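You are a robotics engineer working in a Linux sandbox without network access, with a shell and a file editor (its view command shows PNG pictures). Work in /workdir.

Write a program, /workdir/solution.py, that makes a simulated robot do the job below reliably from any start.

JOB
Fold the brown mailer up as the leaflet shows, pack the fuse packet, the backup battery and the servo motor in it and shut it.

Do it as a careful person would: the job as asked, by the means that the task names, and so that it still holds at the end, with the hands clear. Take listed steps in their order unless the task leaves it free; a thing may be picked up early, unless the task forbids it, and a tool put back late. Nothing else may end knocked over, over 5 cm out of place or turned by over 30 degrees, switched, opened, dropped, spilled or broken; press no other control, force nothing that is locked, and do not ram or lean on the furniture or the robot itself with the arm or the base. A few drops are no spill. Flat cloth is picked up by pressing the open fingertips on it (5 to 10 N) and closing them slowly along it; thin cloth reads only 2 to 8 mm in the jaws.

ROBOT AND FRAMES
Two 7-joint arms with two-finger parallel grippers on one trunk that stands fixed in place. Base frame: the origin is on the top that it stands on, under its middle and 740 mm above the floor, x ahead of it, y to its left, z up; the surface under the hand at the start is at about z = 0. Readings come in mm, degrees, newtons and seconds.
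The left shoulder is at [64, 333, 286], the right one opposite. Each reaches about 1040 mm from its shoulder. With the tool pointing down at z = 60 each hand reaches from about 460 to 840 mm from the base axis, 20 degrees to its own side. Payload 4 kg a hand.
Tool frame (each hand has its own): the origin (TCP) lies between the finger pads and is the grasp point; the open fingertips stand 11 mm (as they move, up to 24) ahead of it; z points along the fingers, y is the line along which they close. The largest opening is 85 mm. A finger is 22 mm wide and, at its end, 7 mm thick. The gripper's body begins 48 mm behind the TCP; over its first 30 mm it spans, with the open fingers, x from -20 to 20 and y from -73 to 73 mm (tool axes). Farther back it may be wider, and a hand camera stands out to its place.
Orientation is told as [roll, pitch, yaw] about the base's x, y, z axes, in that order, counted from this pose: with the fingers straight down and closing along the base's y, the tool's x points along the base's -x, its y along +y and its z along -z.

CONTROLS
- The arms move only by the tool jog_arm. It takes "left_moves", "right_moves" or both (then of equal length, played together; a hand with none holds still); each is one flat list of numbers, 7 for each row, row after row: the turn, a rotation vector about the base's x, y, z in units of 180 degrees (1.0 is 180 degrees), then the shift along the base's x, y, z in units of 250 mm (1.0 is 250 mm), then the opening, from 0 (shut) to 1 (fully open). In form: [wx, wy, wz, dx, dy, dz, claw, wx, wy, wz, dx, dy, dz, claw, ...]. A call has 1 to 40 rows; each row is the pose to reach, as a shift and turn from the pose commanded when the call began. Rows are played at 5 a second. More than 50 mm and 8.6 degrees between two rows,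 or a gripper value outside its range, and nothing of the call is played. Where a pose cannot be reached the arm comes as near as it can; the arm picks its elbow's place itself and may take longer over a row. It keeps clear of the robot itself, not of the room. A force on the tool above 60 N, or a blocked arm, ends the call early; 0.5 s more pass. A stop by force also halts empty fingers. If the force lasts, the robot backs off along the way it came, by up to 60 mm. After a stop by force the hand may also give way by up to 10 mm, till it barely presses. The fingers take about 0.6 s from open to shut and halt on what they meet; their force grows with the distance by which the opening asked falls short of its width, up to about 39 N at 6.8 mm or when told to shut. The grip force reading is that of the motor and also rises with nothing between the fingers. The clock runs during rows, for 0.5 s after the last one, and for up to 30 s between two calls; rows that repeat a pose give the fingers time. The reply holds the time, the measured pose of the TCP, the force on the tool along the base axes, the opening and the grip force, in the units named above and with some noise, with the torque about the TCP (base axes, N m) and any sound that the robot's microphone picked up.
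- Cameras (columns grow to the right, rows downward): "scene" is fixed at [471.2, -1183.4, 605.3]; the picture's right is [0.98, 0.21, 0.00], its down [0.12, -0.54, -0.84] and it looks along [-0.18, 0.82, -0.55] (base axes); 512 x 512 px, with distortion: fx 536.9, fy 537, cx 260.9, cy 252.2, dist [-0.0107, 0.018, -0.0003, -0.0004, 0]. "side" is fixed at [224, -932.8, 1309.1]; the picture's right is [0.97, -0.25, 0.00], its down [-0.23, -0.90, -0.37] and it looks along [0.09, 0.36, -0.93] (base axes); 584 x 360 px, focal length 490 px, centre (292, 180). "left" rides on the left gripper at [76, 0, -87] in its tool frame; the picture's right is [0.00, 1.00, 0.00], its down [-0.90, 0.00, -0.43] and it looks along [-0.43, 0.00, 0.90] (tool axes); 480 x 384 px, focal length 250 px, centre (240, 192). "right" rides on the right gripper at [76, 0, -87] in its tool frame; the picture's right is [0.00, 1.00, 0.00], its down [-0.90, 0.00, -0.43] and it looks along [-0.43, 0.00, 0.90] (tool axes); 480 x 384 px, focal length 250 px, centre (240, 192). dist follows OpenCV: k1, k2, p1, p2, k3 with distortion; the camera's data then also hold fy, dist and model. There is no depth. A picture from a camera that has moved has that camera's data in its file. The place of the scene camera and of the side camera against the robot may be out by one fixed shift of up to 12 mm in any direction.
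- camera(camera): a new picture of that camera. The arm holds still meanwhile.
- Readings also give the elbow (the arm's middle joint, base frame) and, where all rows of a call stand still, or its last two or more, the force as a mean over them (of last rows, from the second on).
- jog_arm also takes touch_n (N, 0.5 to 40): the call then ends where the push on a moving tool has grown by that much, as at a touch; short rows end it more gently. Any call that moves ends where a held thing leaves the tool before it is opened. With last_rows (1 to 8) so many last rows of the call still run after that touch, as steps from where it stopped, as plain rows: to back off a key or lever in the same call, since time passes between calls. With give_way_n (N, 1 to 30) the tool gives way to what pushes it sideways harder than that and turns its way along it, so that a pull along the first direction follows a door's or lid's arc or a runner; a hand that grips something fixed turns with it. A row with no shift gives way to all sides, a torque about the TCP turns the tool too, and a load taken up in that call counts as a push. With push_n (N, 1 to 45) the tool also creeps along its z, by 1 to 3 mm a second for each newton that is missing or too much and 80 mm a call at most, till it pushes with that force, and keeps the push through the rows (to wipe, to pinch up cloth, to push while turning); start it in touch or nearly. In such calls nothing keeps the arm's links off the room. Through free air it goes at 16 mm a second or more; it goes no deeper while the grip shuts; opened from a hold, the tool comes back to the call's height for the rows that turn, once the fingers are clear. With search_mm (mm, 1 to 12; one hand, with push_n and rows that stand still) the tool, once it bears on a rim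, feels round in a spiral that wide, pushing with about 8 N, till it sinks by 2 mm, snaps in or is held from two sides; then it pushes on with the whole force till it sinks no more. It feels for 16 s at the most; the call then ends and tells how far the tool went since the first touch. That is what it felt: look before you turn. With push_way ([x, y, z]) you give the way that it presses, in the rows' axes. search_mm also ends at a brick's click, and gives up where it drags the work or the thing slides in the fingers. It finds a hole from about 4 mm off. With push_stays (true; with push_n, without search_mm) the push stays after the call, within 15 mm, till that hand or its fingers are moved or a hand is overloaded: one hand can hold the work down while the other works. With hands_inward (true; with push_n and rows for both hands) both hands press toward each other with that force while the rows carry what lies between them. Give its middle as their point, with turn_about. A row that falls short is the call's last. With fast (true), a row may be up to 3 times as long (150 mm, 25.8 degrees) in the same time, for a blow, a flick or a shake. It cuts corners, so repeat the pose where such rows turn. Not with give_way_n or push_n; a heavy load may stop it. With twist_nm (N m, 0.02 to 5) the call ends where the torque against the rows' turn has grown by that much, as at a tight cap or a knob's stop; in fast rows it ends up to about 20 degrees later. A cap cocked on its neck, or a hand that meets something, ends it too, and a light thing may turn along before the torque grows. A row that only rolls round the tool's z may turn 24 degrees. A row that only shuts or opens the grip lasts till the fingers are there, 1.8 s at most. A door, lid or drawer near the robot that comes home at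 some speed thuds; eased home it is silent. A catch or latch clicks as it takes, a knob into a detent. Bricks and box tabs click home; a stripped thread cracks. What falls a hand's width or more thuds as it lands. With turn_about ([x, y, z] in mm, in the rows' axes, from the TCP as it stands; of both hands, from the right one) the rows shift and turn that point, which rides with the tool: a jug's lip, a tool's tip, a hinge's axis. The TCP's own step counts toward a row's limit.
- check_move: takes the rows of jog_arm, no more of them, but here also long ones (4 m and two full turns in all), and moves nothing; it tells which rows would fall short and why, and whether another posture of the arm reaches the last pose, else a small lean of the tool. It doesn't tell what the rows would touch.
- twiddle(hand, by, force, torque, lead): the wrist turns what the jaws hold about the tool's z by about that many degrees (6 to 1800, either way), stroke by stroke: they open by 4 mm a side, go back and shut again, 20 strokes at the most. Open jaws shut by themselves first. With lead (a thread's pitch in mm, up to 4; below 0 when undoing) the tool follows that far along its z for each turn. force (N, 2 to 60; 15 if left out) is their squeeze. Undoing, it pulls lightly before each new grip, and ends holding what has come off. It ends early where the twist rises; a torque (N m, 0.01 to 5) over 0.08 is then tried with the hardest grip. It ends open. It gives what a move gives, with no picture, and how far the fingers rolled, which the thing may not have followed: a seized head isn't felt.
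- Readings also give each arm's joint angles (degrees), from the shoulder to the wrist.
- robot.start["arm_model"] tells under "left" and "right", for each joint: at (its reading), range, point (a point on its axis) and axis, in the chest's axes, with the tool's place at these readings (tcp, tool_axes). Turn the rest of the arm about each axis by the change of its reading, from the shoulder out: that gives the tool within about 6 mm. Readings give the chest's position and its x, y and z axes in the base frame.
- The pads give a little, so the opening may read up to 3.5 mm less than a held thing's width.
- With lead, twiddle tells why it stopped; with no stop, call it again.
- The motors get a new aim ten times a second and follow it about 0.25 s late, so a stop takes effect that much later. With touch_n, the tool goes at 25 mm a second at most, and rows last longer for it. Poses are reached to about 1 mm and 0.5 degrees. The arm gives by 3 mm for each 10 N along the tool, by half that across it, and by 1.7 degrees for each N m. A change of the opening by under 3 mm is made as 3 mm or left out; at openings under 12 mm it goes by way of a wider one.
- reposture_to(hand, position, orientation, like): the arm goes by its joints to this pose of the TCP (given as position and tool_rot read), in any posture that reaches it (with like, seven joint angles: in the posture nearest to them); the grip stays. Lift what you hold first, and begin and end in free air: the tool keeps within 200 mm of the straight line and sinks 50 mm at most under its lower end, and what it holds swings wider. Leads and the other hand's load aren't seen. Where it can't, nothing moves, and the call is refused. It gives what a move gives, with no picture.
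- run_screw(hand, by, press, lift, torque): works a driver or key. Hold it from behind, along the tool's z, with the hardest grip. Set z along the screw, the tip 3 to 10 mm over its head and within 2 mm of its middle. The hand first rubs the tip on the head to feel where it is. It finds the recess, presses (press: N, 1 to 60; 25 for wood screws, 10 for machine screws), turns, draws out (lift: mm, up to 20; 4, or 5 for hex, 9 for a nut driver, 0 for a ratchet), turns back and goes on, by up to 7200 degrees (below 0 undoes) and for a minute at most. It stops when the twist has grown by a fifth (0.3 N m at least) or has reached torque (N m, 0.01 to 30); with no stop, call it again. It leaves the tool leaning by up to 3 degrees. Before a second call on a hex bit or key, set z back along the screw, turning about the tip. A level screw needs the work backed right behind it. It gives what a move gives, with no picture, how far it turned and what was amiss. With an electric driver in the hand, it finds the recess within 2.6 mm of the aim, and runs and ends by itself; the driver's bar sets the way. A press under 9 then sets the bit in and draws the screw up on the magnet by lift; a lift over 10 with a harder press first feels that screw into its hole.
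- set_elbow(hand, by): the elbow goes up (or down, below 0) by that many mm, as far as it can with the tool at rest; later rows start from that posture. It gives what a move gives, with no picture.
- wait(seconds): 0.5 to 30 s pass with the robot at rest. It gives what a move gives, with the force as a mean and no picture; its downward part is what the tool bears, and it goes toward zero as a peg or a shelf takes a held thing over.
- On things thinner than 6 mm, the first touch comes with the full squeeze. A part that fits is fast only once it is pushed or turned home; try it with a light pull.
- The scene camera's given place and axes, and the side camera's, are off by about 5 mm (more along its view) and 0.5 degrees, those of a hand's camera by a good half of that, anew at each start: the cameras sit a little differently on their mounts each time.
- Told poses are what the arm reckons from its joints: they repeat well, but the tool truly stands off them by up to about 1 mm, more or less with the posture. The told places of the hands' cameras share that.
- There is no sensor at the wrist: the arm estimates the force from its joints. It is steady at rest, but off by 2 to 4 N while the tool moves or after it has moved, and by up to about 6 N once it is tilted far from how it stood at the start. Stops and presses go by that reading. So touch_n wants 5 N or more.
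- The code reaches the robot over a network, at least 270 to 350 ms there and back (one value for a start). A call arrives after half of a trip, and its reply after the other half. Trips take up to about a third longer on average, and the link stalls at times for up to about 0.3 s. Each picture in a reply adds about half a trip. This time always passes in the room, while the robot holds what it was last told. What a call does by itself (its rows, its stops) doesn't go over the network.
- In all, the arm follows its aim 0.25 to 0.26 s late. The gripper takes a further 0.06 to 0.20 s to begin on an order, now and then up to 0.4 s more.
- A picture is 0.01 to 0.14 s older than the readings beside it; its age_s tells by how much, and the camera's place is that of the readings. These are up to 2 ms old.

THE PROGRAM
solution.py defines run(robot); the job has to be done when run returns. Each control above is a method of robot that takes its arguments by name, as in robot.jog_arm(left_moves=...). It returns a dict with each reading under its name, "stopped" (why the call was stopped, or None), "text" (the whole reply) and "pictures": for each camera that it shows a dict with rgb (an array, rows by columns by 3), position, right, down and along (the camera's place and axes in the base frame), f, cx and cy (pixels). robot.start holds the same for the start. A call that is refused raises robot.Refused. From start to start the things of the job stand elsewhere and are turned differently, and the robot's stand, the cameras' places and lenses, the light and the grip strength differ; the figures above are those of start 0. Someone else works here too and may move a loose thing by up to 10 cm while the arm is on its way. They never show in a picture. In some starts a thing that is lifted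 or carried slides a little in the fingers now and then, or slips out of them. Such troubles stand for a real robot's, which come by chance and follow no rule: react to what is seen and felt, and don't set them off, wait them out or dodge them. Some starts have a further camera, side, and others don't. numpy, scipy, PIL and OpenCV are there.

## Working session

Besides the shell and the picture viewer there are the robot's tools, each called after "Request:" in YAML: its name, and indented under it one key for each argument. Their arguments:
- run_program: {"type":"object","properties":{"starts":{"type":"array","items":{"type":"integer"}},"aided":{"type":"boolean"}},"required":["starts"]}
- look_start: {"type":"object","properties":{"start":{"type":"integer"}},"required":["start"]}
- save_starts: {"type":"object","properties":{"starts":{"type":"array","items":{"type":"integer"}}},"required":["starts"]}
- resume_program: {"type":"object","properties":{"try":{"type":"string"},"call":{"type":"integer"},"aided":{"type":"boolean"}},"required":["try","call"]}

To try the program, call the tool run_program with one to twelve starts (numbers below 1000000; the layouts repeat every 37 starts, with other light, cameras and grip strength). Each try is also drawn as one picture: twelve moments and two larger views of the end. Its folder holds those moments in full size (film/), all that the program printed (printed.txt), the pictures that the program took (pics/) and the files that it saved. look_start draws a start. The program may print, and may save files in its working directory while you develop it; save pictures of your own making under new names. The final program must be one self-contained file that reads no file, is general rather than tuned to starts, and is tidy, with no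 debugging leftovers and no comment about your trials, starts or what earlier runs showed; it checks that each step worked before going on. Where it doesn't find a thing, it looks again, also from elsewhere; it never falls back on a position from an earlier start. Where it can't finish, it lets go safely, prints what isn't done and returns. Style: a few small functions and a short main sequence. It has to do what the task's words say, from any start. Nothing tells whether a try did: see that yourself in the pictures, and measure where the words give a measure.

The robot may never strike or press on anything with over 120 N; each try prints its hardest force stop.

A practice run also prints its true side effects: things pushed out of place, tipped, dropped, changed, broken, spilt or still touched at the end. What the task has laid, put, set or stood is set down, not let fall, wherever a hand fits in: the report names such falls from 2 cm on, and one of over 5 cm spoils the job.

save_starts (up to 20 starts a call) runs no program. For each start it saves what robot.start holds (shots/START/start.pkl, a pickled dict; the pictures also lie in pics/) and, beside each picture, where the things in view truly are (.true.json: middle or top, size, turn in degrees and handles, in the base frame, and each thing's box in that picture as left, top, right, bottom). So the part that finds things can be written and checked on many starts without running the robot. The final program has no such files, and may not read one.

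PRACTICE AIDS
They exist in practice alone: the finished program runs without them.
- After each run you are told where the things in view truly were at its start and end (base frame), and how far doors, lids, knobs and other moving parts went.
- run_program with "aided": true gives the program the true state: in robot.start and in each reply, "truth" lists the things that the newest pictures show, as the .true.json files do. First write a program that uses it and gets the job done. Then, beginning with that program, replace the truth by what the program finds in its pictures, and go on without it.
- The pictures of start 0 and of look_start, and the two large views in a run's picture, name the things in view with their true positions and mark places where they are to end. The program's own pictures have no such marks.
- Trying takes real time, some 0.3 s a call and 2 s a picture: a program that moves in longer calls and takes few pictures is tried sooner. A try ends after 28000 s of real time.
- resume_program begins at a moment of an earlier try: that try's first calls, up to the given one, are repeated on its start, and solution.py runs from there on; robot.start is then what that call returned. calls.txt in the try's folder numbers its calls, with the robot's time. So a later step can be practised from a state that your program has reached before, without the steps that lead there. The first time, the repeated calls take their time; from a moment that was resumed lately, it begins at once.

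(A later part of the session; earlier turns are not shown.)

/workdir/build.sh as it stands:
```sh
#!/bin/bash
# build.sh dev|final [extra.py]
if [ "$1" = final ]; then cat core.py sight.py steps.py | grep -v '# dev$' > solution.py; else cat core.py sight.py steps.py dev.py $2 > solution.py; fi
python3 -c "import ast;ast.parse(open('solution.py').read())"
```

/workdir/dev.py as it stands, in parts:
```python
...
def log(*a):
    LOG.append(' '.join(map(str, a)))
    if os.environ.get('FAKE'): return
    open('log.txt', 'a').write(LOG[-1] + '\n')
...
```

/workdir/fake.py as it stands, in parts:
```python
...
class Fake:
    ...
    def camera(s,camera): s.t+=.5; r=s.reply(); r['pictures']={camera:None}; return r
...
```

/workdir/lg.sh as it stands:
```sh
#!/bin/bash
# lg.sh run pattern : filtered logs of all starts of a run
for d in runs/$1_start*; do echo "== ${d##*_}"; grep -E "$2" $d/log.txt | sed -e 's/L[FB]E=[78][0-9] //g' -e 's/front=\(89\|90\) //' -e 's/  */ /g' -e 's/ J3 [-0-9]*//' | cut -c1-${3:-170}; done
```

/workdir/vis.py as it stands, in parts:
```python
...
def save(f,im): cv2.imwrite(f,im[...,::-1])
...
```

```bash
cd /workdir && timeout 550 python3 allfake.py 33 8 31 17 2>&1 | cut -c1-160 | head -20
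```

```text
== 33 [318.0, -444.0] -69.0
TROUBLE {'what': 'raising the front wall', 'why': 'the fingers met nothing to bear on'}
[11 t=35 after TROUBLE] l: J4 54..54 J5 -9..-8 J6 22..22 J7 -81..-80 gap (122, 10, 0) low -8 self 156
AGAIN {'what': 'raising the front wall'}
TROUBLE {'what': 'raising the front wall', 'why': 'the fingers met nothing to bear on'}
[27 t=69 after TROUBLE] l: J4 54..54 J5 -8..-8 J6 22..22 J7 -81..-81 gap (122, 10, 0) low -8 self 156
AGAIN {'what': 'raising the front wall'}
TROUBLE {'what': 'raising the front wall', 'why': 'the fingers met nothing to bear on'}
[43 t=104 after TROUBLE] l: J4 54..54 J5 -8..-8 J6 22..22 J7 -81..-81 gap (122, 10, 0) low -8 self 156
AGAIN {'what': 'raising the front wall'}
Not done: raising the front wall, and what follows (the fingers met nothing to bear on)
   t 136
== 8 [239.0, -465.0] -50.0
TROUBLE {'what': 'raising the front wall', 'why': 'the fingers met nothing to bear on'}
AGAIN {'what': 'raising the front wall'}
TROUBLE {'what': 'raising the front wall', 'why': 'the fingers met nothing to bear on'}
AGAIN {'what': 'raising the front wall'}
TROUBLE {'what': 'raising the front wall', 'why': 'the fingers met nothing to bear on'}
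AGAIN {'what': 'raising the front wall'}
Not done: raising the front wall, and what follows (the fingers met nothing to bear on)
```

```bash
cd /workdir && cat allfake.py; grep -n "touch" fake.py | head
```

```text
"""offline reach check of the whole program, with seeing replaced by the truth"""
import sys, os; os.environ['FAKE']='1'
import fake, tab, numpy as np, solution as S
class V: pass
def go(s, verbose):
    f=fake.Fake(s, verbose); T=tab.truth(s); m=T['brown mailer']; F=lambda t:S.Frame(*t['centre'][:2],t['yaw'])
    places={n:F(T[n]) for n in S.THINGS}; print('==',s,m['centre'][:2],m['yaw'])
    S.View=lambda *a:V(); S.search=lambda v,b,*a:b if isinstance(b,S.Mailer) else F(m); S.fit=lambda v,b,folds,*a,**k:(b,folds,1); S.scan=lambda v,b,folds,c:folds.get(c,0)
    seen=[]; S.find_thing=lambda v,n,xy,*a,**k:(seen.append(n) or seen.count(n)-1,S.Frame(*xy,0)) if k else (1,places[n])
    if not hasattr(S,'fs'): S.fs=S.free_spot
    def fs(n,p): places[n]=S.fs(n,p); return places[n]
    S.free_spot=fs
    def note(arms,tag,*a,**k):
        f.tag=tag
        if tag=='gripped': f.gap=S.THINGS[k['name']][1]
        if tag=='pinch': f.gap=3
        if tag=='shut': f.gap=9
        if tag=='latched': arms.clicks+=1
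        if tag in('TROUBLE','AGAIN'): print(tag,k)
    S.note=note; S.Arms.gap=lambda self,h:getattr(f,'gap',85)
    S.Arms.touch=lambda self,h,depth=26:(self.go(h,S.raised(self.aim[h],-min(depth,max(0,self.aim[h][2]-(66 if self.aim[h][2]>60 else 0))))),self.aim[h][2])[1]
    S.run(f); print('   t',round(f.t))
for s in (map(int,[a for a in sys.argv[1:] if a!='v']) if sys.argv[1:] else range(37)): go(s,'v' in sys.argv)
48:    def jog_arm(s,left_moves=None,right_moves=None,touch_n=None,**k):
55:                if touch_n:
57:                    if (p+R[:,2]*(24-13*m[i,6]**2))[2]<1: stopped='touch'
```

```bash
cd /workdir && sed -i 's/else 0))))),self.aim\[h\]\[2\])\[1\]/else 0))))),True)[1]/' allfake.py && timeout 550 python3 allfake.py 33 8 31 17 2>&1 | cut -c1-160 | head -20
```

```text
== 33 [318.0, -444.0] -69.0
[118 t=338 after shut] l: J4 39..61 J5 -1..26 J6 61..87 J7 58..77 gap (16, 21, 34) low 47 self 247
[119 t=339 after shut] l: J4 40..40 J5 27..27 J6 87..87 J7 57..57 gap (16, 21, 34) low 47 self 247
[120 t=344 after astride] l: J4 37..40 J5 29..36 J6 88..89 J7 54..57 gap (16, 21, 34) low 25 self 247
[121 t=347 after latched] l: J4 37..61 J5 11..36 J6 62..90 J7 54..70 gap (19, 21, 34) low 31 self 247
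   t 579
== 8 [239.0, -465.0] -50.0
[143 t=388 after shut] l: J4 39..61 J5 -1..26 J6 61..87 J7 58..77 gap (16, 21, 34) low 47 self 247
[144 t=389 after shut] l: J4 40..40 J5 27..27 J6 87..87 J7 57..57 gap (16, 21, 34) low 47 self 247
[145 t=393 after astride] l: J4 37..40 J5 29..36 J6 88..89 J7 54..57 gap (16, 21, 34) low 25 self 247
[146 t=397 after latched] l: J4 37..61 J5 11..36 J6 62..90 J7 54..70 gap (19, 21, 34) low 31 self 247
   t 626
== 31 [228.0, -396.0] -50.0
[148 t=401 after shut] l: J4 39..61 J5 -1..26 J6 61..87 J7 58..77 gap (16, 21, 34) low 47 self 247
[149 t=402 after shut] l: J4 40..40 J5 27..27 J6 87..87 J7 57..57 gap (16, 21, 34) low 47 self 247
[150 t=407 after astride] l: J4 37..40 J5 28..36 J6 88..89 J7 54..57 gap (16, 21, 34) low 25 self 247
[151 t=411 after latched] l: J4 37..61 J5 11..36 J6 62..90 J7 54..70 gap (19, 21, 34) low 31 self 247
   t 640
== 17 [399.0, -441.0] 44.0
[127 t=365 after shut] l: J4 39..61 J5 -1..26 J6 61..87 J7 58..77 gap (16, 21, 34) low 47 self 247
```

Request:
run_program:
  starts: [33,17,31,8]
  aided: true

```text
start 33: the program ran to its end; ended at 468 s after 178 calls; force stops 0; side effects: none; picture: runs/065_start33/film.png
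truly, at the start (base frame, mm): brown mailer middle [318.0, -444.0, 2.0], turned -69.0 degrees; fuse packet middle [503.0, -657.0, 9.0], turned -113.0 degrees; brown mailer inside top [322.0, -442.0, 3.0], turned -69.0 degrees; backup battery middle [641.0, -555.0, 9.0], turned -105.0 degrees; servo motor middle [449.0, -722.0, 9.0], turned 118.0 degrees; leaflet middle [607.0, -165.0, 133.0], turned -42.0 degrees; brown mailer right back ear middle [443.0, -526.0, 2.0], turned to 0.0 degrees (shut 90.0, open 0.0); brown mailer right lid wing middle [523.0, -485.0, 2.0], turned to 0.0 degrees (shut 90.0, open 0.0); brown mailer right outer wall middle [364.0, -565.0, 2.0], turned to -0.0 degrees (shut 90.0, open 0.0); brown mailer back wall middle [402.0, -412.0, 2.0], turned to -0.0 degrees (shut 90.0, open 0.0); brown mailer right wall top middle [376.0, -598.0, 2.0], turned to 0.0 degrees (shut 90.0, open 0.0); brown mailer lid middle [484.0, -382.0, 2.0], turned to -0.0 degrees (shut 90.0, open 0.0); brown mailer right inner wall middle [388.0, -630.0, 2.0], turned to 0.0 degrees (shut 90.0, open 0.0); brown mailer right front ear middle [278.0, -587.0, 2.0], turned to -0.0 degrees (shut 90.0, open 0.0); brown mailer tuck flap middle [562.0, -352.0, 2.0], turned to -0.0 degrees (shut 90.0, open 0.0); brown mailer front wall middle [235.0, -475.0, 2.0], turned to 0.0 degrees (shut 90.0, open 0.0)
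truly, at the end (base frame, mm): brown mailer middle [416.0, -300.0, 2.0], turned -51.0 degrees; fuse packet middle [503.0, -657.0, 9.0], turned -113.0 degrees; brown mailer inside top [419.0, -297.0, 3.0], turned -51.0 degrees; backup battery middle [641.0, -555.0, 9.0], turned -105.0 degrees; servo motor middle [449.0, -722.0, 9.0], turned 118.0 degrees; brown mailer tuck flap middle [464.0, -261.0, 204.0], turned to 0.5 degrees (shut 90.0, open 0.0); pink cloth middle [181.0, -59.0, 17.0], its own corners [[122.0, -114.0, 1.0], [200.0, -96.0, 1.0], [264.0, 38.0, 1.0], [152.0, 24.0, 6.0]], 26% lying open; brown mailer right lid wing middle [533.0, -347.0, 121.0], turned to -0.9 degrees (shut 90.0, open 0.0); brown mailer right wall top middle [476.0, -374.0, 65.0], turned to 83.2 degrees (shut 90.0, open 0.0); brown mailer left lid wing middle [388.0, -205.0, 121.0], turned to 80.3 degrees (shut 90.0, open 0.0); brown mailer lid middle [463.0, -262.0, 120.0], turned to 1.8 degrees (shut 90.0, open 0.0); brown mailer left wall top middle [343.0, -209.0, 63.0], turned to 67.6 degrees (shut 90.0, open 0.0); brown mailer right inner wall middle [473.0, -371.0, 34.0], turned to 96.1 degrees (shut 90.0, open 0.0); brown mailer right outer wall middle [478.0, -377.0, 33.0], turned to 89.6 degrees (shut 90.0, open 0.0); brown mailer front wall middle [371.0, -336.0, 33.0], turned to 89.8 degrees (shut 90.0, open 0.0); brown mailer left inner wall middle [364.0, -235.0, 67.0], turned to 38.4 degrees (shut 90.0, open 0.0)
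truly, parts that move: brown mailer right back ear turns from 90 (shut) to 0 (open) degrees: 0 at the start, -31.5 to 145.4 on the way, 89.5 at the end; brown mailer right lid wing turns from 90 (shut) to 0 (open) degrees: 0 at the start, -1 to 1.3 on the way, -0.9 at the end; brown mailer right outer wall turns from 90 (shut) to 0 (open) degrees: -0 at the start, -0.1 to 90.5 on the way, 89.6 at the end; brown mailer back wall turns from 90 (shut) to 0 (open) degrees: -0 at the start, -0 to 149 on the way, 87.5 at the end; brown mailer right wall top turns from 90 (shut) to 0 (open) degrees: 0 at the start, -0.1 to 88.9 on the way, 83.2 at the end; brown mailer lid turns from 90 (shut) to 0 (open) degrees: -0 at the start, -0.1 to 37 on the way, 1.8 at the end; brown mailer right inner wall turns from 90 (shut) to 0 (open) degrees: 0 at the start, 0 to 127.3 on the way, 96.1 at the end; brown mailer right front ear turns from 90 (shut) to 0 (open) degrees: -0 at the start, -10.9 to 149.9 on the way, 89.5 at the end
Not done: locking the left wall, and what follows (it would not stay)

start 17: the program ran to its end; ended at 569 s after 230 calls; force stops 0; side effects: none; picture: runs/065_start17/film.png
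truly, at the start (base frame, mm): brown mailer middle [399.0, -441.0, 2.0], turned 44.0 degrees; fuse packet middle [547.0, -599.0, 9.0], turned -3.0 degrees; brown mailer inside top [396.0, -438.0, 3.0], turned 44.0 degrees; backup battery middle [648.0, -528.0, 9.0], turned 83.0 degrees; servo motor middle [577.0, -487.0, 9.0], turned 109.0 degrees; leaflet middle [547.0, -81.0, 133.0], turned -44.0 degrees; brown mailer front wall middle [461.0, -504.0, 2.0], turned to 0.0 degrees (shut 90.0, open 0.0); brown mailer left front ear middle [374.0, -588.0, 2.0], turned to -0.0 degrees (shut 90.0, open 0.0); brown mailer left outer wall middle [306.0, -532.0, 2.0], turned to -0.0 degrees (shut 90.0, open 0.0); brown mailer right front ear middle [546.0, -419.0, 2.0], turned to -0.0 degrees (shut 90.0, open 0.0); brown mailer left wall top middle [281.0, -556.0, 2.0], turned to -0.0 degrees (shut 90.0, open 0.0); brown mailer left inner wall middle [257.0, -580.0, 2.0], turned to -0.0 degrees (shut 90.0, open 0.0); model arm hand middle [820.0, -682.0, 270.0], turned to -0.0 degrees (shut -15.0, open 90.0); brown mailer right outer wall middle [492.0, -350.0, 2.0], turned to -0.0 degrees (shut 90.0, open 0.0); model arm forearm middle [820.0, -670.0, 213.0], turned to -0.0 degrees (shut -15.0, open 95.0); brown mailer back wall middle [337.0, -377.0, 2.0], turned to -0.0 degrees (shut 90.0, open 0.0)
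truly, at the end (base frame, mm): brown mailer middle [409.0, -300.0, 2.0], turned -51.0 degrees; fuse packet middle [547.0, -599.0, 9.0], turned -3.0 degrees; brown mailer inside top [412.0, -298.0, 3.0], turned -51.0 degrees; backup battery middle [648.0, -528.0, 9.0], turned 83.0 degrees; servo motor middle [469.0, -660.0, 9.0], turned 45.0 degrees; brown mailer tuck flap middle [430.0, -284.0, 200.0], turned to 0.1 degrees (shut 90.0, open 0.0); brown mailer right lid wing middle [510.0, -360.0, 118.0], turned to 13.2 degrees (shut 90.0, open 0.0); pink cloth middle [146.0, -24.0, 17.0], its own corners [[87.0, -79.0, 1.0], [165.0, -61.0, 1.0], [229.0, 74.0, 1.0], [116.0, 59.0, 6.0]], 26% lying open; brown mailer left lid wing middle [376.0, -185.0, 120.0], turned to -1.3 degrees (shut 90.0, open 0.0); brown mailer right wall top middle [469.0, -375.0, 65.0], turned to 83.5 degrees (shut 90.0, open 0.0); brown mailer lid middle [445.0, -272.0, 119.0], turned to 15.1 degrees (shut 90.0, open 0.0); brown mailer left wall top middle [323.0, -193.0, 54.0], turned to 36.5 degrees (shut 90.0, open 0.0); brown mailer right front ear middle [444.0, -395.0, 32.0], turned to 89.5 degrees (shut 90.0, open 0.0); brown mailer left inner wall middle [341.0, -216.0, 67.0], turned to 73.7 degrees (shut 90.0, open 0.0); brown mailer right inner wall middle [466.0, -372.0, 34.0], turned to 95.8 degrees (shut 90.0, open 0.0); brown mailer right outer wall middle [471.0, -377.0, 33.0], turned to 89.6 degrees (shut 90.0, open 0.0)
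truly, parts that move: brown mailer front wall turns from 90 (shut) to 0 (open) degrees: 0 at the start, 0 to 146.8 on the way, 90.3 at the end; brown mailer left front ear turns from 90 (shut) to 0 (open) degrees: -0 at the start, -27.9 to 150.2 on the way, 86.9 at the end; brown mailer left outer wall turns from 90 (shut) to 0 (open) degrees: -0 at the start, -0.1 to 90.5 on the way, 51 at the end; brown mailer right front ear turns from 90 (shut) to 0 (open) degrees: -0 at the start, -12.7 to 151.8 on the way, 89.5 at the end; brown mailer left wall top turns from 90 (shut) to 0 (open) degrees: -0 at the start, -0.1 to 69.1 on the way, 36.5 at the end; brown mailer left inner wall turns from 90 (shut) to 0 (open) degrees: -0 at the start, -0.1 to 135.1 on the way, 73.7 at the end; model arm hand turns from -15 (shut) to 90 (open) degrees: -0 at the start, -0 to -0 on the way, -0 at the end; brown mailer right outer wall turns from 90 (shut) to 0 (open) degrees: -0 at the start, -0.2 to 90.5 on the way, 89.6 at the end
Not done: locking the left wall, and what follows (it would not stay)

start 31: the program ran to its end; ended at 527 s after 216 calls; force stops 0; side effects: none; picture: runs/065_start31/film.png
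truly, at the start (base frame, mm): brown mailer middle [228.0, -396.0, 2.0], turned -50.0 degrees; fuse packet middle [515.0, -485.0, 9.0], turned 38.0 degrees; brown mailer inside top [231.0, -393.0, 3.0], turned -50.0 degrees; backup battery middle [493.0, -602.0, 9.0], turned 4.0 degrees; servo motor middle [406.0, -673.0, 9.0], turned -52.0 degrees; leaflet middle [587.0, -135.0, 133.0], turned -47.0 degrees; brown mailer left lid wing middle [294.0, -197.0, 2.0], turned to 0.0 degrees (shut 90.0, open 0.0); brown mailer tuck flap middle [428.0, -229.0, 2.0], turned to -0.0 degrees (shut 90.0, open 0.0); pink cloth middle [146.0, -24.0, 17.0], its own corners [[87.0, -79.0, 1.0], [165.0, -61.0, 1.0], [229.0, 74.0, 1.0], [116.0, 59.0, 6.0]], 26% lying open; brown mailer right wall top middle [334.0, -522.0, 2.0], turned to 0.0 degrees (shut 90.0, open 0.0); brown mailer right inner wall middle [356.0, -548.0, 2.0], turned to 0.0 degrees (shut 90.0, open 0.0); brown mailer right outer wall middle [312.0, -495.0, 2.0], turned to -0.0 degrees (shut 90.0, open 0.0); brown mailer right back ear middle [373.0, -432.0, 2.0], turned to 0.0 degrees (shut 90.0, open 0.0); brown mailer lid middle [364.0, -282.0, 2.0], turned to -0.0 degrees (shut 90.0, open 0.0); brown mailer left back ear middle [219.0, -247.0, 2.0], turned to 0.0 degrees (shut 90.0, open 0.0); brown mailer right front ear middle [238.0, -544.0, 2.0], turned to -0.0 degrees (shut 90.0, open 0.0)
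truly, at the end (base frame, mm): brown mailer middle [419.0, -307.0, 2.0], turned -51.0 degrees; fuse packet middle [579.0, -553.0, 9.0], turned 45.0 degrees; brown mailer inside top [422.0, -304.0, 3.0], turned -51.0 degrees; backup battery middle [510.0, -622.0, 9.0], turned 45.0 degrees; servo motor middle [441.0, -695.0, 9.0], turned -135.0 degrees; brown mailer tuck flap middle [443.0, -287.0, 201.0], turned to 0.6 degrees (shut 90.0, open 0.0); brown mailer right lid wing middle [526.0, -362.0, 120.0], turned to -0.8 degrees (shut 90.0, open 0.0); pink cloth middle [146.0, -24.0, 17.0], its own corners [[87.0, -79.0, 1.0], [165.0, -61.0, 1.0], [229.0, 74.0, 1.0], [116.0, 59.0, 6.0]], 26% lying open; brown mailer right wall top middle [479.0, -381.0, 64.0], turned to 91.8 degrees (shut 90.0, open 0.0); brown mailer lid middle [457.0, -276.0, 119.0], turned to 14.1 degrees (shut 90.0, open 0.0); brown mailer right front ear middle [454.0, -401.0, 32.0], turned to 89.5 degrees (shut 90.0, open 0.0); brown mailer left lid wing middle [382.0, -220.0, 115.0], turned to 79.5 degrees (shut 90.0, open 0.0); brown mailer left wall top middle [338.0, -206.0, 60.0], turned to 19.1 degrees (shut 90.0, open 0.0); brown mailer right outer wall middle [481.0, -384.0, 33.0], turned to 89.6 degrees (shut 90.0, open 0.0); brown mailer front wall middle [374.0, -343.0, 33.0], turned to 89.7 degrees (shut 90.0, open 0.0); brown mailer right inner wall middle [477.0, -378.0, 33.0], turned to 87.6 degrees (shut 90.0, open 0.0)
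truly, parts that move: brown mailer left lid wing turns from 90 (shut) to 0 (open) degrees: 0 at the start, -1.5 to 123.6 on the way, 79.5 at the end; brown mailer tuck flap turns from 90 (shut) to 0 (open) degrees: -0 at the start, -0 to 3.2 on the way, 0.6 at the end; brown mailer right wall top turns from 90 (shut) to 0 (open) degrees: 0 at the start, 0 to 92.9 on the way, 91.8 at the end; brown mailer right inner wall turns from 90 (shut) to 0 (open) degrees: 0 at the start, 0 to 126.3 on the way, 87.6 at the end; brown mailer right outer wall turns from 90 (shut) to 0 (open) degrees: -0 at the start, -0.1 to 90.5 on the way, 89.6 at the end; brown mailer right back ear turns from 90 (shut) to 0 (open) degrees: 0 at the start, -33.1 to 142.6 on the way, 89.5 at the end; brown mailer lid turns from 90 (shut) to 0 (open) degrees: -0 at the start, -0.1 to 40.8 on the way, 14.1 at the end; brown mailer left back ear turns from 90 (shut) to 0 (open) degrees: 0 at the start, -33.1 to 143.9 on the way, 86.2 at the end
Not done: locking the left wall, and what follows (it would not stay)

start 8: the program ran to its end; ended at 503 s after 208 calls; force stops 0; side effects: none; picture: runs/065_start8/film.png
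truly, at the start (base frame, mm): brown mailer middle [239.0, -465.0, 2.0], turned -50.0 degrees; fuse packet middle [456.0, -642.0, 9.0], turned -134.0 degrees; brown mailer inside top [242.0, -462.0, 3.0], turned -50.0 degrees; backup battery middle [614.0, -422.0, 9.0], turned 25.0 degrees; servo motor middle [533.0, -494.0, 9.0], turned -96.0 degrees; brown mailer right lid wing middle [445.0, -437.0, 2.0], turned to 0.0 degrees (shut 90.0, open 0.0); brown mailer right back ear middle [383.0, -502.0, 2.0], turned to 0.0 degrees (shut 90.0, open 0.0); brown mailer lid middle [375.0, -352.0, 2.0], turned to -0.0 degrees (shut 90.0, open 0.0); brown mailer back wall middle [307.0, -408.0, 2.0], turned to -0.0 degrees (shut 90.0, open 0.0); brown mailer tuck flap middle [439.0, -299.0, 2.0], turned to -0.0 degrees (shut 90.0, open 0.0); brown mailer right outer wall middle [322.0, -565.0, 2.0], turned to -0.0 degrees (shut 90.0, open 0.0); brown mailer right wall top middle [344.0, -592.0, 2.0], turned to 0.0 degrees (shut 90.0, open 0.0); brown mailer right inner wall middle [366.0, -618.0, 2.0], turned to 0.0 degrees (shut 90.0, open 0.0); pink cloth middle [146.0, -24.0, 17.0], its own corners [[87.0, -79.0, 1.0], [165.0, -61.0, 1.0], [229.0, 74.0, 1.0], [116.0, 59.0, 6.0]], 26% lying open; brown mailer left lid wing middle [305.0, -267.0, 2.0], turned to 0.0 degrees (shut 90.0, open 0.0); leaflet middle [640.0, -208.0, 133.0], turned -42.0 degrees
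truly, at the end (base frame, mm): brown mailer middle [408.0, -304.0, 2.0], turned -51.0 degrees; fuse packet middle [470.0, -661.0, 9.0], turned -135.0 degrees; brown mailer inside top [412.0, -301.0, 3.0], turned -51.0 degrees; backup battery middle [663.0, -467.0, 9.0], turned 45.0 degrees; servo motor middle [587.0, -547.0, 9.0], turned -135.0 degrees; brown mailer tuck flap middle [456.0, -265.0, 204.0], turned to 0.9 degrees (shut 90.0, open 0.0); pink cloth middle [146.0, -24.0, 17.0], its own corners [[87.0, -79.0, 1.0], [165.0, -61.0, 1.0], [229.0, 74.0, 1.0], [116.0, 59.0, 6.0]], 26% lying open; brown mailer right lid wing middle [525.0, -352.0, 121.0], turned to -0.6 degrees (shut 90.0, open 0.0); brown mailer right wall top middle [468.0, -378.0, 65.0], turned to 86.3 degrees (shut 90.0, open 0.0); brown mailer left lid wing middle [382.0, -210.0, 121.0], turned to 81.8 degrees (shut 90.0, open 0.0); brown mailer right front ear middle [443.0, -398.0, 32.0], turned to 89.5 degrees (shut 90.0, open 0.0); brown mailer lid middle [456.0, -266.0, 120.0], turned to 1.8 degrees (shut 90.0, open 0.0); brown mailer left wall top middle [336.0, -214.0, 66.0], turned to 8.9 degrees (shut 90.0, open 0.0); brown mailer right outer wall middle [470.0, -381.0, 33.0], turned to 89.6 degrees (shut 90.0, open 0.0); brown mailer right inner wall middle [465.0, -375.0, 34.0], turned to 93.1 degrees (shut 90.0, open 0.0); brown mailer front wall middle [364.0, -340.0, 33.0], turned to 90.0 degrees (shut 90.0, open 0.0)
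truly, parts that move: brown mailer right lid wing turns from 90 (shut) to 0 (open) degrees: 0 at the start, -0.7 to 0.8 on the way, -0.6 at the end; brown mailer right back ear turns from 90 (shut) to 0 (open) degrees: 0 at the start, -33.7 to 143.2 on the way, 89.5 at the end; brown mailer lid turns from 90 (shut) to 0 (open) degrees: -0 at the start, -3.1 to 39.6 on the way, 1.8 at the end; brown mailer back wall turns from 90 (shut) to 0 (open) degrees: -0 at the start, -0 to 149.6 on the way, 87.5 at the end; brown mailer tuck flap turns from 90 (shut) to 0 (open) degrees: -0 at the start, -0 to 3.2 on the way, 0.9 at the end; brown mailer right outer wall turns from 90 (shut) to 0 (open) degrees: -0 at the start, -0 to 90.5 on the way, 89.6 at the end; brown mailer right wall top turns from 90 (shut) to 0 (open) degrees: 0 at the start, -0.5 to 87.1 on the way, 86.3 at the end; brown mailer right inner wall turns from 90 (shut) to 0 (open) degrees: 0 at the start, 0 to 125.8 on the way, 93.1 at the end
Not done: locking the left wall, and what follows (it would not stay)
```

```bash
cd /workdir; ./lg.sh 065 'lifted|c46|p110|AGAIN|TROUBLE' 150 | cut -c1-120; for s in 33 31; do echo "=== $s"; awk '/ curl /{n++} n>=1' runs/065_start$s/log.txt | sed -e 's/L[FB]E=[78][0-9] //g; s/R[FB]E=[0-9]* //g; s/front=[0-9]* //; s/  */ /g; s/ J3 [-0-9]*//' | cut -c1-200 | head -42; done
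```

```text
== start17
#29 t77 lifted err[-0.8 -4.9 -0.3] | front=73 | r [-70 -82 59] F[-1 -7 7] gap 0.0
#51 t138 c46 err[ 2.2 -0. 0.3] | front=87 LFE=-13 lid=10 | r [-42 205 158] F[1 2 0] gap 51.5
#53 t148 p110 err[ 2.2 -0. 0.3] | back=88 front=87 LFE=-13 lid=36 tuck=3 | r [-42 -24 185] F[-1 2 -1] gap 51.5
#119 t321 AGAIN what=locking the right wall | RBE=81 RFE=85 RIW=66 RLW=13 ROW=50 RWT=18
#131 t351 AGAIN what=locking the right wall | RBE=81 RFE=85 RIW=67 RLW=13 ROW=50 RWT=21
#177 t461 AGAIN what=locking the left wall | LIW=80 LOW=58 LWT=5 RBE=90 RFE=90 RIW=95 RLW=13 ROW=90 RWT=84
#202 t509 AGAIN what=locking the left wall | LIW=74 LOW=50 LWT=20 RFE=90 RIW=96 RLW=13 ROW=90 RWT=84
#218 t550 AGAIN what=locking the left wall | LIW=74 LOW=51 LWT=36 RFE=90 RIW=96 RLW=13 ROW=90 RWT=84
== start31
#54 t122 lifted err[1.4 1.2 1.9] | front=65 | r [ 73 -81 58] F[ 2 -7 9] gap 0.0
#76 t181 c46 err[ 0.3 -1.6 0.1] | front=85 LFE=-7 lid=11 | r [-42 203 157] F[ 0 -1 -1] gap 51.3
#78 t190 p110 err[ 0.3 -1.6 0.1] | back=85 front=85 LFE=-7 lid=41 tuck=3 | r [-43 -27 184] F[-1 0 0] gap 51.3
#180 t448 AGAIN what=locking the left wall | LIW=104 LLW=74 LOW=71 LWT=8 RBE=90 RFE=90 RIW=87 ROW=90 RWT=92
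#192 t478 AGAIN what=locking the left wall | LIW=104 LLW=70 LOW=69 LWT=10 RFE=90 RIW=87 ROW=90 RWT=92
#204 t508 AGAIN what=locking the left wall | LIW=97 LLW=80 LOW=61 LWT=19 RFE=90 RIW=88 ROW=90 RWT=92
== start33
#18 t54 lifted err[4. 3.8 1.7] | front=62 | r [ 72 -81 56] F[ 3 -9 8] gap 0.0
#40 t113 c46 err[ 2.5 -1.5 -0.2] | front=83 lid=10 | r [-41 205 157] F[0 1 0] gap 50.7
#42 t122 p110 err[ 2.5 -1.5 -0.2] | back=87 front=83 lid=37 tuck=3 | r [-42 -24 184] F[1 2 0] gap 51.3
#141 t385 AGAIN what=locking the left wall | LIW=32 LLW=74 LOW=74 LWT=71 RFE=90 RIW=96 ROW=90 RWT=83
#153 t415 AGAIN what=locking the left wall | LIW=35 LLW=79 LOW=71 LWT=70 RFE=90 RIW=96 ROW=90 RWT=83
#166 t448 AGAIN what=locking the left wall | LIW=38 LLW=80 LOW=70 LWT=68 RFE=90 RIW=96 ROW=90 RWT=83
== start8
#48 t107 lifted err[4.7 3.8 2.4] | front=66 | r [ 73 -78 58] F[ 1 -7 8] gap 0.0
#70 t164 c46 err[ 0.8 -1.3 0.1] | front=84 lid=11 | r [-42 205 158] F[ 1 2 -1] gap 50.8
#72 t172 p110 err[ 0.8 -1.3 0.1] | back=86 front=84 lid=40 tuck=3 | r [-42 -25 184] F[3 2 0] gap 51.2
#172 t426 AGAIN what=locking the left wall | LIW=102 LLW=83 LOW=77 LWT=5 RFE=90 RIW=93 ROW=90 RWT=86
#184 t455 AGAIN what=locking the left wall | LIW=102 LLW=82 LOW=75 LWT=7 RFE=90 RIW=93 ROW=90 RWT=86
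#196 t484 AGAIN what=locking the left wall | LIW=100 LLW=82 LOW=74 LWT=9 RFE=90 RIW=93 ROW=90 RWT=86
=== 33
#97 t272 curl err[-0.5 1.3 -0.3] | RIW=94 RWT=11 | r [155 -18 53] F[2 0 0] gap 50.7 o[-65 -57 38]
#99 t276 pinch gap=2.7 | RIW=78 ROW=4 RWT=9
#100 t280 swing err[-1.1 0.5 -0.3] | lid=16 RIW=16 ROW=88 | r [ 95 -19 98] F[2 1 1] gap 2.7
#102 t284 rest err[ 0.3 0.7 -0.3] tilt 1 | LLW=11 RIW=41 ROW=43 RWT=3 | r [146 -19 136] F[ 2 0 -1] gap 24.0
#104 t290 up err[-0.5 1.3 -0.3] | RIW=63 ROW=90 RWT=9 | r [102 -18 52] F[ 3 -1 0] gap 45.9
#106 t296 shut err[-0.3 -0.1 -0.3] | RIW=124 ROW=90 RWT=56 | r [ 95 -18 22] F[ 0 0 -2] gap 9.3
#108 t301 astride err[-0.5 1.3 0.7] tilt 1 | back=82 RIW=122 ROW=90 RWT=57 | r [95 34 27] F[ 0 -2 -3] gap 9.3
 #109 jog_arm ['heard: click, click']
#109 t306 latched err[-0.3 -0.1 0.7] tilt 1 clicks=2 | back=88 RIW=94 ROW=90 RWT=86 | r [94 32 19] F[ 2 13 36] gap 9.6 o[-65 -58 38]
#114 t318 inspect err[-1. 0.4 0.2] share=0.91 lid=9.51 left wall=0.0 left inner wall=0.0 | LLW=11 RIW=90 ROW=90 RWT=89
#116 t323 pinch gap=3.3 | back=88 LLW=11 lid=14 RIW=90 ROW=90 RWT=89
#121 t329 inspect err[-1.7 -0.1 0.7] share=0.8 lid=10.07 left wall=0.0 left inner wall=0.0 | LLW=11 lid=14 RIW=90 ROW=90 RWT=89
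#123 t334 pinch gap=2.7 | back=88 LLW=11 lid=14 RIW=90 ROW=90 RWT=89
#125 t339 inspect err[1.6 0.5 0.9] share=0.81 left wall=6.89 left inner wall=-13.49 | back=88 LLW=11 lid=14 RIW=91 ROW=90 RWT=89
#130 t353 curl err[-1. -0.7 0.7] | LIW=96 LLW=11 LWT=9 RIW=91 ROW=90 RWT=89 | l [-156 -17 55] F[-1 2 2] gap 51.3 o[ 66 -57 38]
#132 t356 pinch gap=2.7 | LFE=65 LIW=81 LOW=2 LWT=8 RIW=91 ROW=90 RWT=89
#133 t361 swing err[ 1.9 -0.4 -0.3] tilt 2 | LIW=-30 LLW=85 LOW=76 LWT=56 RIW=96 ROW=90 RWT=83 | l [-97 -18 103] F[-6 0 4] gap 2.7
#135 t365 rest err[-0.3 0.1 0.7] tilt 1 | LIW=-5 LLW=43 LOW=36 LWT=56 RIW=96 ROW=90 RWT=83 | l [-147 -19 137] F[1 1 1] gap 24.0
#137 t373 up err[ 3.3 -0.3 -0.3] tilt 1 | LBE=90 LFE=90 LIW=-23 LLW=139 LOW=90 LWT=44 RIW=96 ROW=90 RWT=83 | l [-103 -17 53] F[-7 3 2] gap 48.9
#139 t378 shut err[ 1.7 1. -0.3] | LBE=90 LFE=90 LIW=70 LLW=76 LOW=90 LWT=92 RIW=96 ROW=90 RWT=83 | l [-90 -21 44] F[-4 -3 25] gap 15.9
#141 t385 AGAIN what=locking the left wall | LIW=32 LLW=74 LOW=74 LWT=71 RIW=96 ROW=90 RWT=83
#143 t386 inspect err[-1.6 1. 0.6] share=0.86 lid=-3.13 left wall=45.0 left inner wall=66.0 | LIW=32 LLW=74 LOW=74 LWT=71 RIW=96 ROW=90 RWT=83
#145 t392 pinch gap=2.7 | back=87 LLW=74 LWT=71 RIW=96 ROW=90 RWT=83
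#147 t394 inspect err[-28.3 0.5 -0.9] share=0.75 left wall=29.86 left inner wall=61.18 | back=87 LIW=32 LLW=74 LWT=71 RIW=96 ROW=90 RWT=83
#149 t403 up err[-0. -0.3 -0.4] | LIW=28 LLW=74 LOW=86 LWT=68 RIW=96 ROW=90 RWT=83 | l [-102 -18 53] F[-3 2 0] gap 46.5
#151 t409 shut err[-0.2 1.1 -0.4] | LBE=91 LFE=90 LIW=74 LLW=78 LOW=90 LWT=89 RIW=96 ROW=90 RWT=83 | l [-91 -21 44] F[-4 -2 28] gap 15.6
#153 t415 AGAIN what=locking the left wall | LIW=35 LLW=79 LOW=71 LWT=70 RIW=96 ROW=90 RWT=83
#155 t416 inspect err[-1. -0.2 0.1] share=0.85 lid=-3.58 left wall=45.0 left inner wall=66.0 | LIW=35 LLW=79 LOW=71 LWT=70 RIW=96 ROW=90 RWT=83
#157 t421 pinch gap=2.7 | back=88 LLW=79 LWT=70 lid=2 RIW=96 ROW=90 RWT=83
#159 t425 inspect err[-2.7 0.5 0.4] share=0.74 left wall=49.18 left inner wall=63.36 | back=88 LIW=35 LLW=79 LWT=70 RIW=96 ROW=90 RWT=83
#161 t434 up err[ 0.4 -0. 0.1] | LIW=32 LLW=79 LOW=86 LWT=66 RIW=96 ROW=90 RWT=83 | l [-102 -18 52] F[-2 3 0] gap 46.5
 #162 jog_arm ['stopped in row 16 (left hand): the held thing left the tool; the commanded pose is now the measured one']
#164 t442 shut err[1.6 1.5 0.1] | LBE=90 LFE=90 LIW=77 LLW=85 LOW=90 LWT=86 RIW=96 ROW=90 RWT=83 | l [-90 -23 44] F[-3 -3 29] gap 15.6
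#166 t448 AGAIN what=locking the left wall | LIW=38 LLW=80 LOW=70 LWT=68 RIW=96 ROW=90 RWT=83
end
=== 31
#133 t334 curl err[-5. 1.6 0.9] | LLW=36 RIW=97 RWT=12 | r [153 -19 52] F[-1 1 1] gap 52.4 o[-65 -57 37]
#135 t338 pinch gap=3.2 | LLW=36 RIW=77 ROW=3 RWT=10
#136 t342 swing err[-5. 1.6 0.9] tilt 1 | lid=16 RIW=16 ROW=86 | r [ 92 -18 97] F[ 1 0 -1] gap 3.2
#138 t346 rest err[-5. 1.6 -0.1] | LLW=36 RIW=43 ROW=42 RWT=4 | r [144 -18 135] F[-1 0 -1] gap 23.9
#140 t352 up err[-5. 1.6 0.9] | LLW=36 RIW=58 ROW=90 RWT=9 | r [103 -17 52] F[ 1 -2 -2] gap 46.0
#142 t358 shut err[-2. 0.7 -0.1] | LLW=36 RIW=122 ROW=90 RWT=57 | r [ 93 -18 20] F[-6 -2 0] gap 9.2
#144 t363 astride err[-1.3 5.1 0.9] | back=82 RIW=121 ROW=90 RWT=59 | r [93 33 26] F[-7 -4 0] gap 9.7
 #145 jog_arm ['stopped in row 4 (right hand): the held thing left the tool; the commanded pose is now the measured one']
 #146 jog_arm ['heard: click, click']
#146 t369 latched err[-1.3 5.1 -0.1] clicks=2 | back=87 RIW=89 ROW=90 RWT=92 | r [94 32 18] F[-5 9 39] gap 9.7 o[-62 -54 38]
#151 t381 inspect err[-3.8 1.2 -0.3] share=0.77 lid=11.99 left wall=0.0 left inner wall=0.0 | LLW=36 RIW=88 ROW=90 RWT=91
#153 t385 pinch gap=2.8 | back=88 LLW=36 lid=16 RIW=89 ROW=90 RWT=91
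#158 t391 inspect err[-4.2 1.5 0.2] share=0.8 lid=11.85 left wall=0.0 left inner wall=0.0 | LLW=36 RIW=89 ROW=90 RWT=91
#160 t396 pinch gap=2.8 | back=88 LLW=36 lid=16 RIW=87 ROW=90 RWT=93
#162 t401 inspect err[1. 2.2 1.2] share=0.82 left wall=3.82 left inner wall=-8.22 | back=88 LLW=36 lid=16 RIW=87 ROW=90 RWT=93
#167 t416 curl err[-1.2 0.3 0.2] | LIW=97 LLW=36 LWT=9 RIW=87 ROW=90 RWT=93 | l [-156 -18 55] F[-3 1 3] gap 51.5 o[ 66 -58 39]
#169 t418 pinch gap=3.2 | LIW=83 LWT=7 RIW=87 ROW=90 RWT=93
#170 t423 swing err[11.7 -1.3 -1.8] tilt 4 | LIW=26 LLW=71 LOW=74 RIW=87 ROW=90 RWT=93 | l [-96 -17 109] F[-24 7 16] gap 3.9
#172 t427 rest err[-0.5 -0.3 0.2] | LIW=48 LLW=45 RIW=87 ROW=90 RWT=93 | l [-146 -18 137] F[-2 1 1] gap 23.9
#174 t434 up err[11.6 0.1 -1.8] | LIW=37 LLW=101 LOW=77 RIW=87 ROW=90 RWT=93 | l [-108 -16 55] F[-16 4 8] gap 51.3
 #175 jog_arm ['stopped in row 16 (left hand): the held thing left the tool; the commanded pose is now the measured one']
#177 t442 shut err[ 7.9 1.9 -0.8] | LIW=108 LLW=104 LOW=70 LWT=9 RIW=87 ROW=90 RWT=92 | l [-93 -18 25] F[ 1 -1 6] gap 57.5
 #178 jog_arm ['stopped in row 3 (left hand): the held thing left the tool; the commanded pose is now the measured one']
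#180 t448 AGAIN what=locking the left wall | LIW=104 LLW=74 LOW=71 LWT=8 RIW=87 ROW=90 RWT=92
#182 t450 inspect err[-3.8 1.1 -0.4] share=0.84 lid=6.82 left wall=45.0 left inner wall=66.0 | LIW=104 LLW=74 LWT=8 lid=12 RIW=87 ROW=90 RWT=92
#184 t454 pinch gap=2.8 | back=88 LLW=73 LWT=8 lid=12 RIW=87 ROW=90 RWT=92
#186 t457 inspect err[-27.5 2.4 1.1] share=0.69 left wall=29.74 left inner wall=55.96 | back=88 LIW=104 LLW=72 LWT=8 RIW=87 ROW=90 RWT=92
#188 t466 up err[ 0.4 1.6 -0.4] | LIW=108 LLW=92 LOW=85 LWT=6 RIW=87 ROW=90 RWT=92 | l [-104 -17 53] F[-6 1 4] gap 46.7
#190 t473 shut err[ 0.3 3. -0.4] tilt 1 | LBE=90 LFE=91 LIW=136 LLW=100 LOW=90 LWT=20 RIW=87 ROW=90 RWT=92 | l [-91 -21 42] F[-4 -3 25] gap 17.2
#192 t478 AGAIN what=locking the left wall | LIW=104 LLW=70 LOW=69 LWT=10 RIW=87 ROW=90 RWT=92
#194 t480 inspect err[-3.4 1. -0.4] share=0.84 lid=9.03 left wall=45.0 left inner wall=66.0 | LIW=104 LLW=70 LOW=69 LWT=10 RIW=87 ROW=90 RWT=92
#196 t484 pinch gap=2.8 | back=88 LLW=70 LWT=10 lid=15 RIW=88 ROW=90 RWT=92
#198 t487 inspect err[-27.1 2.3 0.4] share=0.71 left wall=29.19 left inner wall=52.41 | back=88 LIW=104 LLW=70 LWT=10 RIW=88 ROW=90 RWT=92
#200 t496 up err[ 0.2 0.6 -0.4] | LIW=106 LLW=104 LOW=86 LWT=9 RIW=88 ROW=90 RWT=92 | l [-103 -18 52] F[-5 2 3] gap 46.7
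#202 t502 shut err[-1.4 1.9 -1.4] | LBE=90 LFE=90 LIW=131 LLW=122 LOW=90 LWT=36 RIW=88 ROW=90 RWT=92 | l [-93 -20 28] F[-4 -2 9] gap 16.3
#204 t508 AGAIN what=locking the left wall | LIW=97 LLW=80 LOW=61 LWT=19 RIW=88 ROW=90 RWT=92
end
```

```bash
cd /workdir && for s in 31 17; do echo "=== $s"; awk '/ p110 /{n++} / latched /{m++} n>=1 && m==0' runs/065_start$s/log.txt | sed -e 's/front=[0-9]* //; s/  */ /g; s/ J3 [-0-9]*//' | grep -v pinch | cut -c1-170 | head -36; done
```

```text
=== 31
#78 t190 p110 err[ 0.3 -1.6 0.1] | back=85 LFE=-7 lid=41 tuck=3 | r [-43 -27 184] F[-1 0 0] gap 51.3
#84 t214 over err[ 0.6 -3.8 -0.9] | back=149 LBE=-33 LFE=-7 lid=6 RBE=-33
#89 t225 inspect err[-0.1 -3.8 1.3] share=0.67 back=89.15 lid=20.73 | LBE=-16 LFE=-7 lid=17 RBE=-16 RFE=-7
#91 t228 inspect err[-0.1 -2.4 1. ] share=0.66 back=87.62 lid=22.84 | LBE=-16 LFE=-7 lid=17 RBE=-16 RFE=-7
#98 t240 inspect err[-0.6 -1.4 0.1] share=0.63 back=82.94 lid=24.32 | LBE=-16 LFE=-7 lid=18 RBE=-16 RFE=-7
#102 t255 ear err[ 4.5 2.3 -1.9] | back=82 LBE=-16 LFE=152 RFE=-7 | l [-68 -28 9] F[-6 0 1] gap 0.0
#105 t265 ear err[ 0.3 1.6 -0.9] tilt 1 | back=81 LBE=144 LFE=91 LLW=46 LOW=-2 RFE=-7 | l [-67 29 10] F[0 0 3] gap 0.0
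#108 t271 inspect err[0.5 3. 1.2] tilt 1 share=0.73 back=72.62 left front ear=82.0 left back ear=82.0 | back=80 LBE=80 LLW=36 lid=16 RBE=-16 RFE=-6
#111 t275 inspect err[-0.9 -2.2 0.1] share=0.63 back=77.05 lid=20.27 | LBE=80 LFE=84 LLW=36 lid=16 RBE=-16 RFE=-6
#115 t294 ear err[-2.7 0.4 0.1] | back=77 LBE=80 LFE=84 RBE=-16 RFE=151 | r [ 67 -30 10] F[ 0 -1 -1] gap 0.0
#118 t304 ear err[-3. 1.8 1.1] | back=85 LBE=80 LFE=84 LLW=36 RBE=143 RFE=84 | r [67 30 10] F[ 1 -2 -2] gap 0.0
#121 t309 inspect err[-0.8 1. -0.6] share=0.86 back=81.36 right front ear=82.0 right back ear=82.0 | back=85 LBE=80 LFE=84 LLW=36 lid=16 RBE=79
#124 t314 inspect err[-3.1 2.6 -1.1] share=0.73 lid=20.46 right wall=6.62 right inner wall=-17.83 | LBE=80 LFE=84 LLW=36 lid=16 RBE=79 RFE=81
#128 t320 inspect err[-3. 0.9 -0.9] share=0.86 right wall=7.19 right inner wall=-17.53 | back=84 LBE=80 LFE=84 LLW=36 lid=16 RBE=79
#133 t334 curl err[-5. 1.6 0.9] | LBE=80 LFE=84 LLW=36 RBE=79 RFE=81 RIW=97 RWT=12 | r [153 -19 52] F[-1 1 1] gap 52.4 o[-65 -57 37]
#136 t342 swing err[-5. 1.6 0.9] tilt 1 | LBE=80 LFE=84 lid=16 RBE=89 RFE=89 RIW=16 ROW=86 | r [ 92 -18 97] F[ 1 0 -1] gap 3.2
#138 t346 rest err[-5. 1.6 -0.1] | LBE=80 LFE=84 LLW=36 RFE=86 RIW=43 ROW=42 RWT=4 | r [144 -18 135] F[-1 0 -1] gap 23.9
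#140 t352 up err[-5. 1.6 0.9] | LBE=80 LFE=84 LLW=36 RBE=90 RFE=90 RIW=58 ROW=90 RWT=9 | r [103 -17 52] F[ 1 -2 -2] gap 46.0
#142 t358 shut err[-2. 0.7 -0.1] | LBE=80 LFE=84 LLW=36 RBE=90 RFE=90 RIW=122 ROW=90 RWT=57 | r [ 93 -18 20] F[-6 -2 0] gap 9.2
#144 t363 astride err[-1.3 5.1 0.9] | back=82 LBE=80 LFE=84 RBE=90 RFE=90 RIW=121 ROW=90 RWT=59 | r [93 33 26] F[-7 -4 0] gap 9.7
 #145 jog_arm ['stopped in row 4 (right hand): the held thing left the tool; the commanded pose is now the measured one']
 #146 jog_arm ['heard: click, click']
=== 17
#53 t148 p110 err[ 2.2 -0. 0.3] | back=88 LFE=-13 lid=36 tuck=3 | r [-42 -24 185] F[-1 2 -1] gap 51.5
#59 t171 over err[ 2.5 -2.3 -0.7] | back=149 LBE=-30 LFE=-13 lid=6 RBE=-30
#64 t184 inspect err[1.4 0.2 0.7] share=0.71 back=88.41 lid=19.72 | LBE=-14 LFE=-13 lid=16 RBE=-14 RFE=-13
#66 t186 inspect err[ 1.4 -0. 0.9] share=0.69 back=88.65 lid=19.36 | LBE=-14 LFE=-13 lid=16 RBE=-14 RFE=-13
#73 t198 inspect err[0.7 1.4 0.7] share=0.64 back=83.59 lid=20.42 | LFE=-13 lid=16 RBE=-14 RFE=-13
#77 t212 ear err[ 4.9 2.1 -1.3] | back=84 LBE=-14 LFE=150 RFE=-13 | l [-69 -28 9] F[-6 1 -1] gap 0.0
#80 t222 ear err[ 2.1 1.6 -0.3] | back=84 LBE=145 LFE=84 RFE=-13 | l [-67 30 11] F[ 0 -2 0] gap 0.0
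#83 t228 inspect err[ 4. -1.9 0.4] share=0.65 back=79.18 left front ear=82.0 left back ear=82.0 | back=83 LBE=80 lid=16 RBE=-14 RFE=-13
#86 t233 inspect err[0.7 0.9 0.3] share=0.61 back=81.43 lid=18.92 | LBE=80 LFE=83 lid=16 RBE=-14 RFE=-13
#90 t252 ear err[ 0.9 -0.5 -0.7] | back=76 LBE=80 LFE=83 RBE=-14 RFE=152 | r [ 66 -30 11] F[1 1 1] gap 0.0
#93 t262 ear err[-0.2 1.4 0.3] | back=82 LBE=80 LFE=83 RBE=146 RFE=84 RLW=12 | r [66 30 11] F[ 1 -4 -1] gap 0.0
#96 t267 inspect err[ 0.9 3.5 -0. ] share=0.69 back=74.45 right front ear=82.0 right back ear=82.0 | back=81 LBE=80 LFE=83 lid=16 RBE=81 RLW=12
#99 t272 inspect err[-0.7 4.9 -0.4] share=0.7 lid=29.85 right wall=4.05 right inner wall=-12.79 | LBE=80 LFE=83 lid=16 RBE=81 RFE=84 RLW=12
#103 t278 inspect err[ 0.8 3.6 -0.7] share=0.82 right wall=5.49 right inner wall=-15.23 | back=81 LBE=80 LFE=83 lid=16 RBE=81 RLW=12
#108 t292 curl err[-2.2 1. -0.4] | LBE=80 LFE=83 RBE=80 RFE=84 RIW=99 RLW=12 RWT=10 | r [155 -18 53] F[2 1 1] gap 52.8 o[-65 -57 38]
#111 t299 swing err[-1.6 1.8 0.6] tilt 1 | LBE=80 LFE=83 RBE=88 RFE=89 RIW=18 RLW=13 ROW=85 | r [ 95 -17 99] F[3 0 0] gap 3.2
#113 t303 rest err[-1.6 1.8 -0.4] | LBE=80 LFE=83 RBE=81 RFE=85 RIW=45 RLW=13 ROW=42 RWT=2 | r [146 -18 135] F[0 0 0] gap 24.0
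#115 t310 up err[-1.6 1.8 -0.4] | LBE=80 LFE=83 RBE=90 RFE=90 RIW=63 RLW=13 ROW=90 RWT=8 | r [102 -18 52] F[ 1 -1 1] gap 46.1
#117 t316 shut err[ 1.2 2.3 -0.4] | back=76 LBE=80 LFE=83 RBE=89 RFE=90 RIW=116 RLW=13 ROW=90 RWT=40 | r [ 89 -17 29] F[-14 2 22] gap 24.0
#119 t321 AGAIN what=locking the right wall | LBE=80 LFE=83 RBE=81 RFE=85 RIW=66 RLW=13 ROW=50 RWT=18
#121 t325 inspect err[ 5.3 2.8 -0.2] share=0.7 lid=18.8 right wall=43.39 right inner wall=47.56 | LFE=83 RBE=81 RFE=85 RIW=66 RLW=13 ROW=50 RWT=18
#125 t331 inspect err[15. 2.9 -0. ] share=0.78 right wall=35.48 right inner wall=59.34 | back=77 LBE=80 LFE=83 RIW=66 RLW=13 RWT=18
#127 t339 up err[ 5. 0.6 -0.2] | LBE=80 LFE=83 RBE=91 RFE=90 RIW=66 RLW=13 ROW=90 RWT=18 | r [103 -18 52] F[ 3 -3 0] gap 46.7
#129 t346 shut err[ 5. 0.6 -0.2] | LBE=80 LFE=83 RBE=90 RFE=90 RIW=117 RLW=13 ROW=90 RWT=45 | r [ 94 -17 27] F[-3 1 11] gap 20.8
#131 t351 AGAIN what=locking the right wall | LFE=83 RBE=81 RFE=85 RIW=67 RLW=13 ROW=50 RWT=21
#133 t354 inspect err[-1.3 3.6 -0.2] share=0.76 lid=22.98 right wall=48.99 right inner wall=54.25 | LFE=83 RBE=81 RFE=85 RIW=67 RLW=13 ROW=50 RWT=21
#137 t360 inspect err[-0.8 3.2 -0.7] share=0.74 right wall=48.33 right inner wall=58.69 | back=79 LBE=80 LFE=83 RIW=67 RLW=13 RWT=21
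#139 t368 up err[-0.9 0.8 -0.2] | LBE=80 LFE=83 RBE=88 RFE=89 RIW=67 RLW=13 ROW=85 RWT=21 | r [102 -18 52] F[ 2 -3 0] gap 46.4
#141 t374 shut err[ 0.5 1.1 -0.2] | LBE=80 LFE=83 RBE=90 RFE=90 RIW=125 RLW=13 ROW=90 RWT=52 | r [ 94 -18 22] F[-3 1 -1] gap 10.9
#143 t378 astride err[-0.2 5.3 0.8] | back=81 LBE=80 LFE=83 RBE=90 RFE=90 RIW=123 RLW=13 ROW=90 RWT=54 | r [94 33 26] F[-6 -3 -3] gap 11.2
```

```bash
cd /workdir && cat > x1.py <<'E'
def do_job(arms):
    from PIL import Image
    for c in ('right','left','scene'):
        r=arms.robot.camera(camera=c); Image.fromarray(r['pictures'][c]['rgb']).save(c+'_jam.png')
        log([(t['name'][13:],t.get('now'),t['centre']) for t in r['truth'] if t['name'].startswith('brown')])
def clear_hands(arms): pass
E
./build.sh dev x1.py
```

```text
(no output)
```

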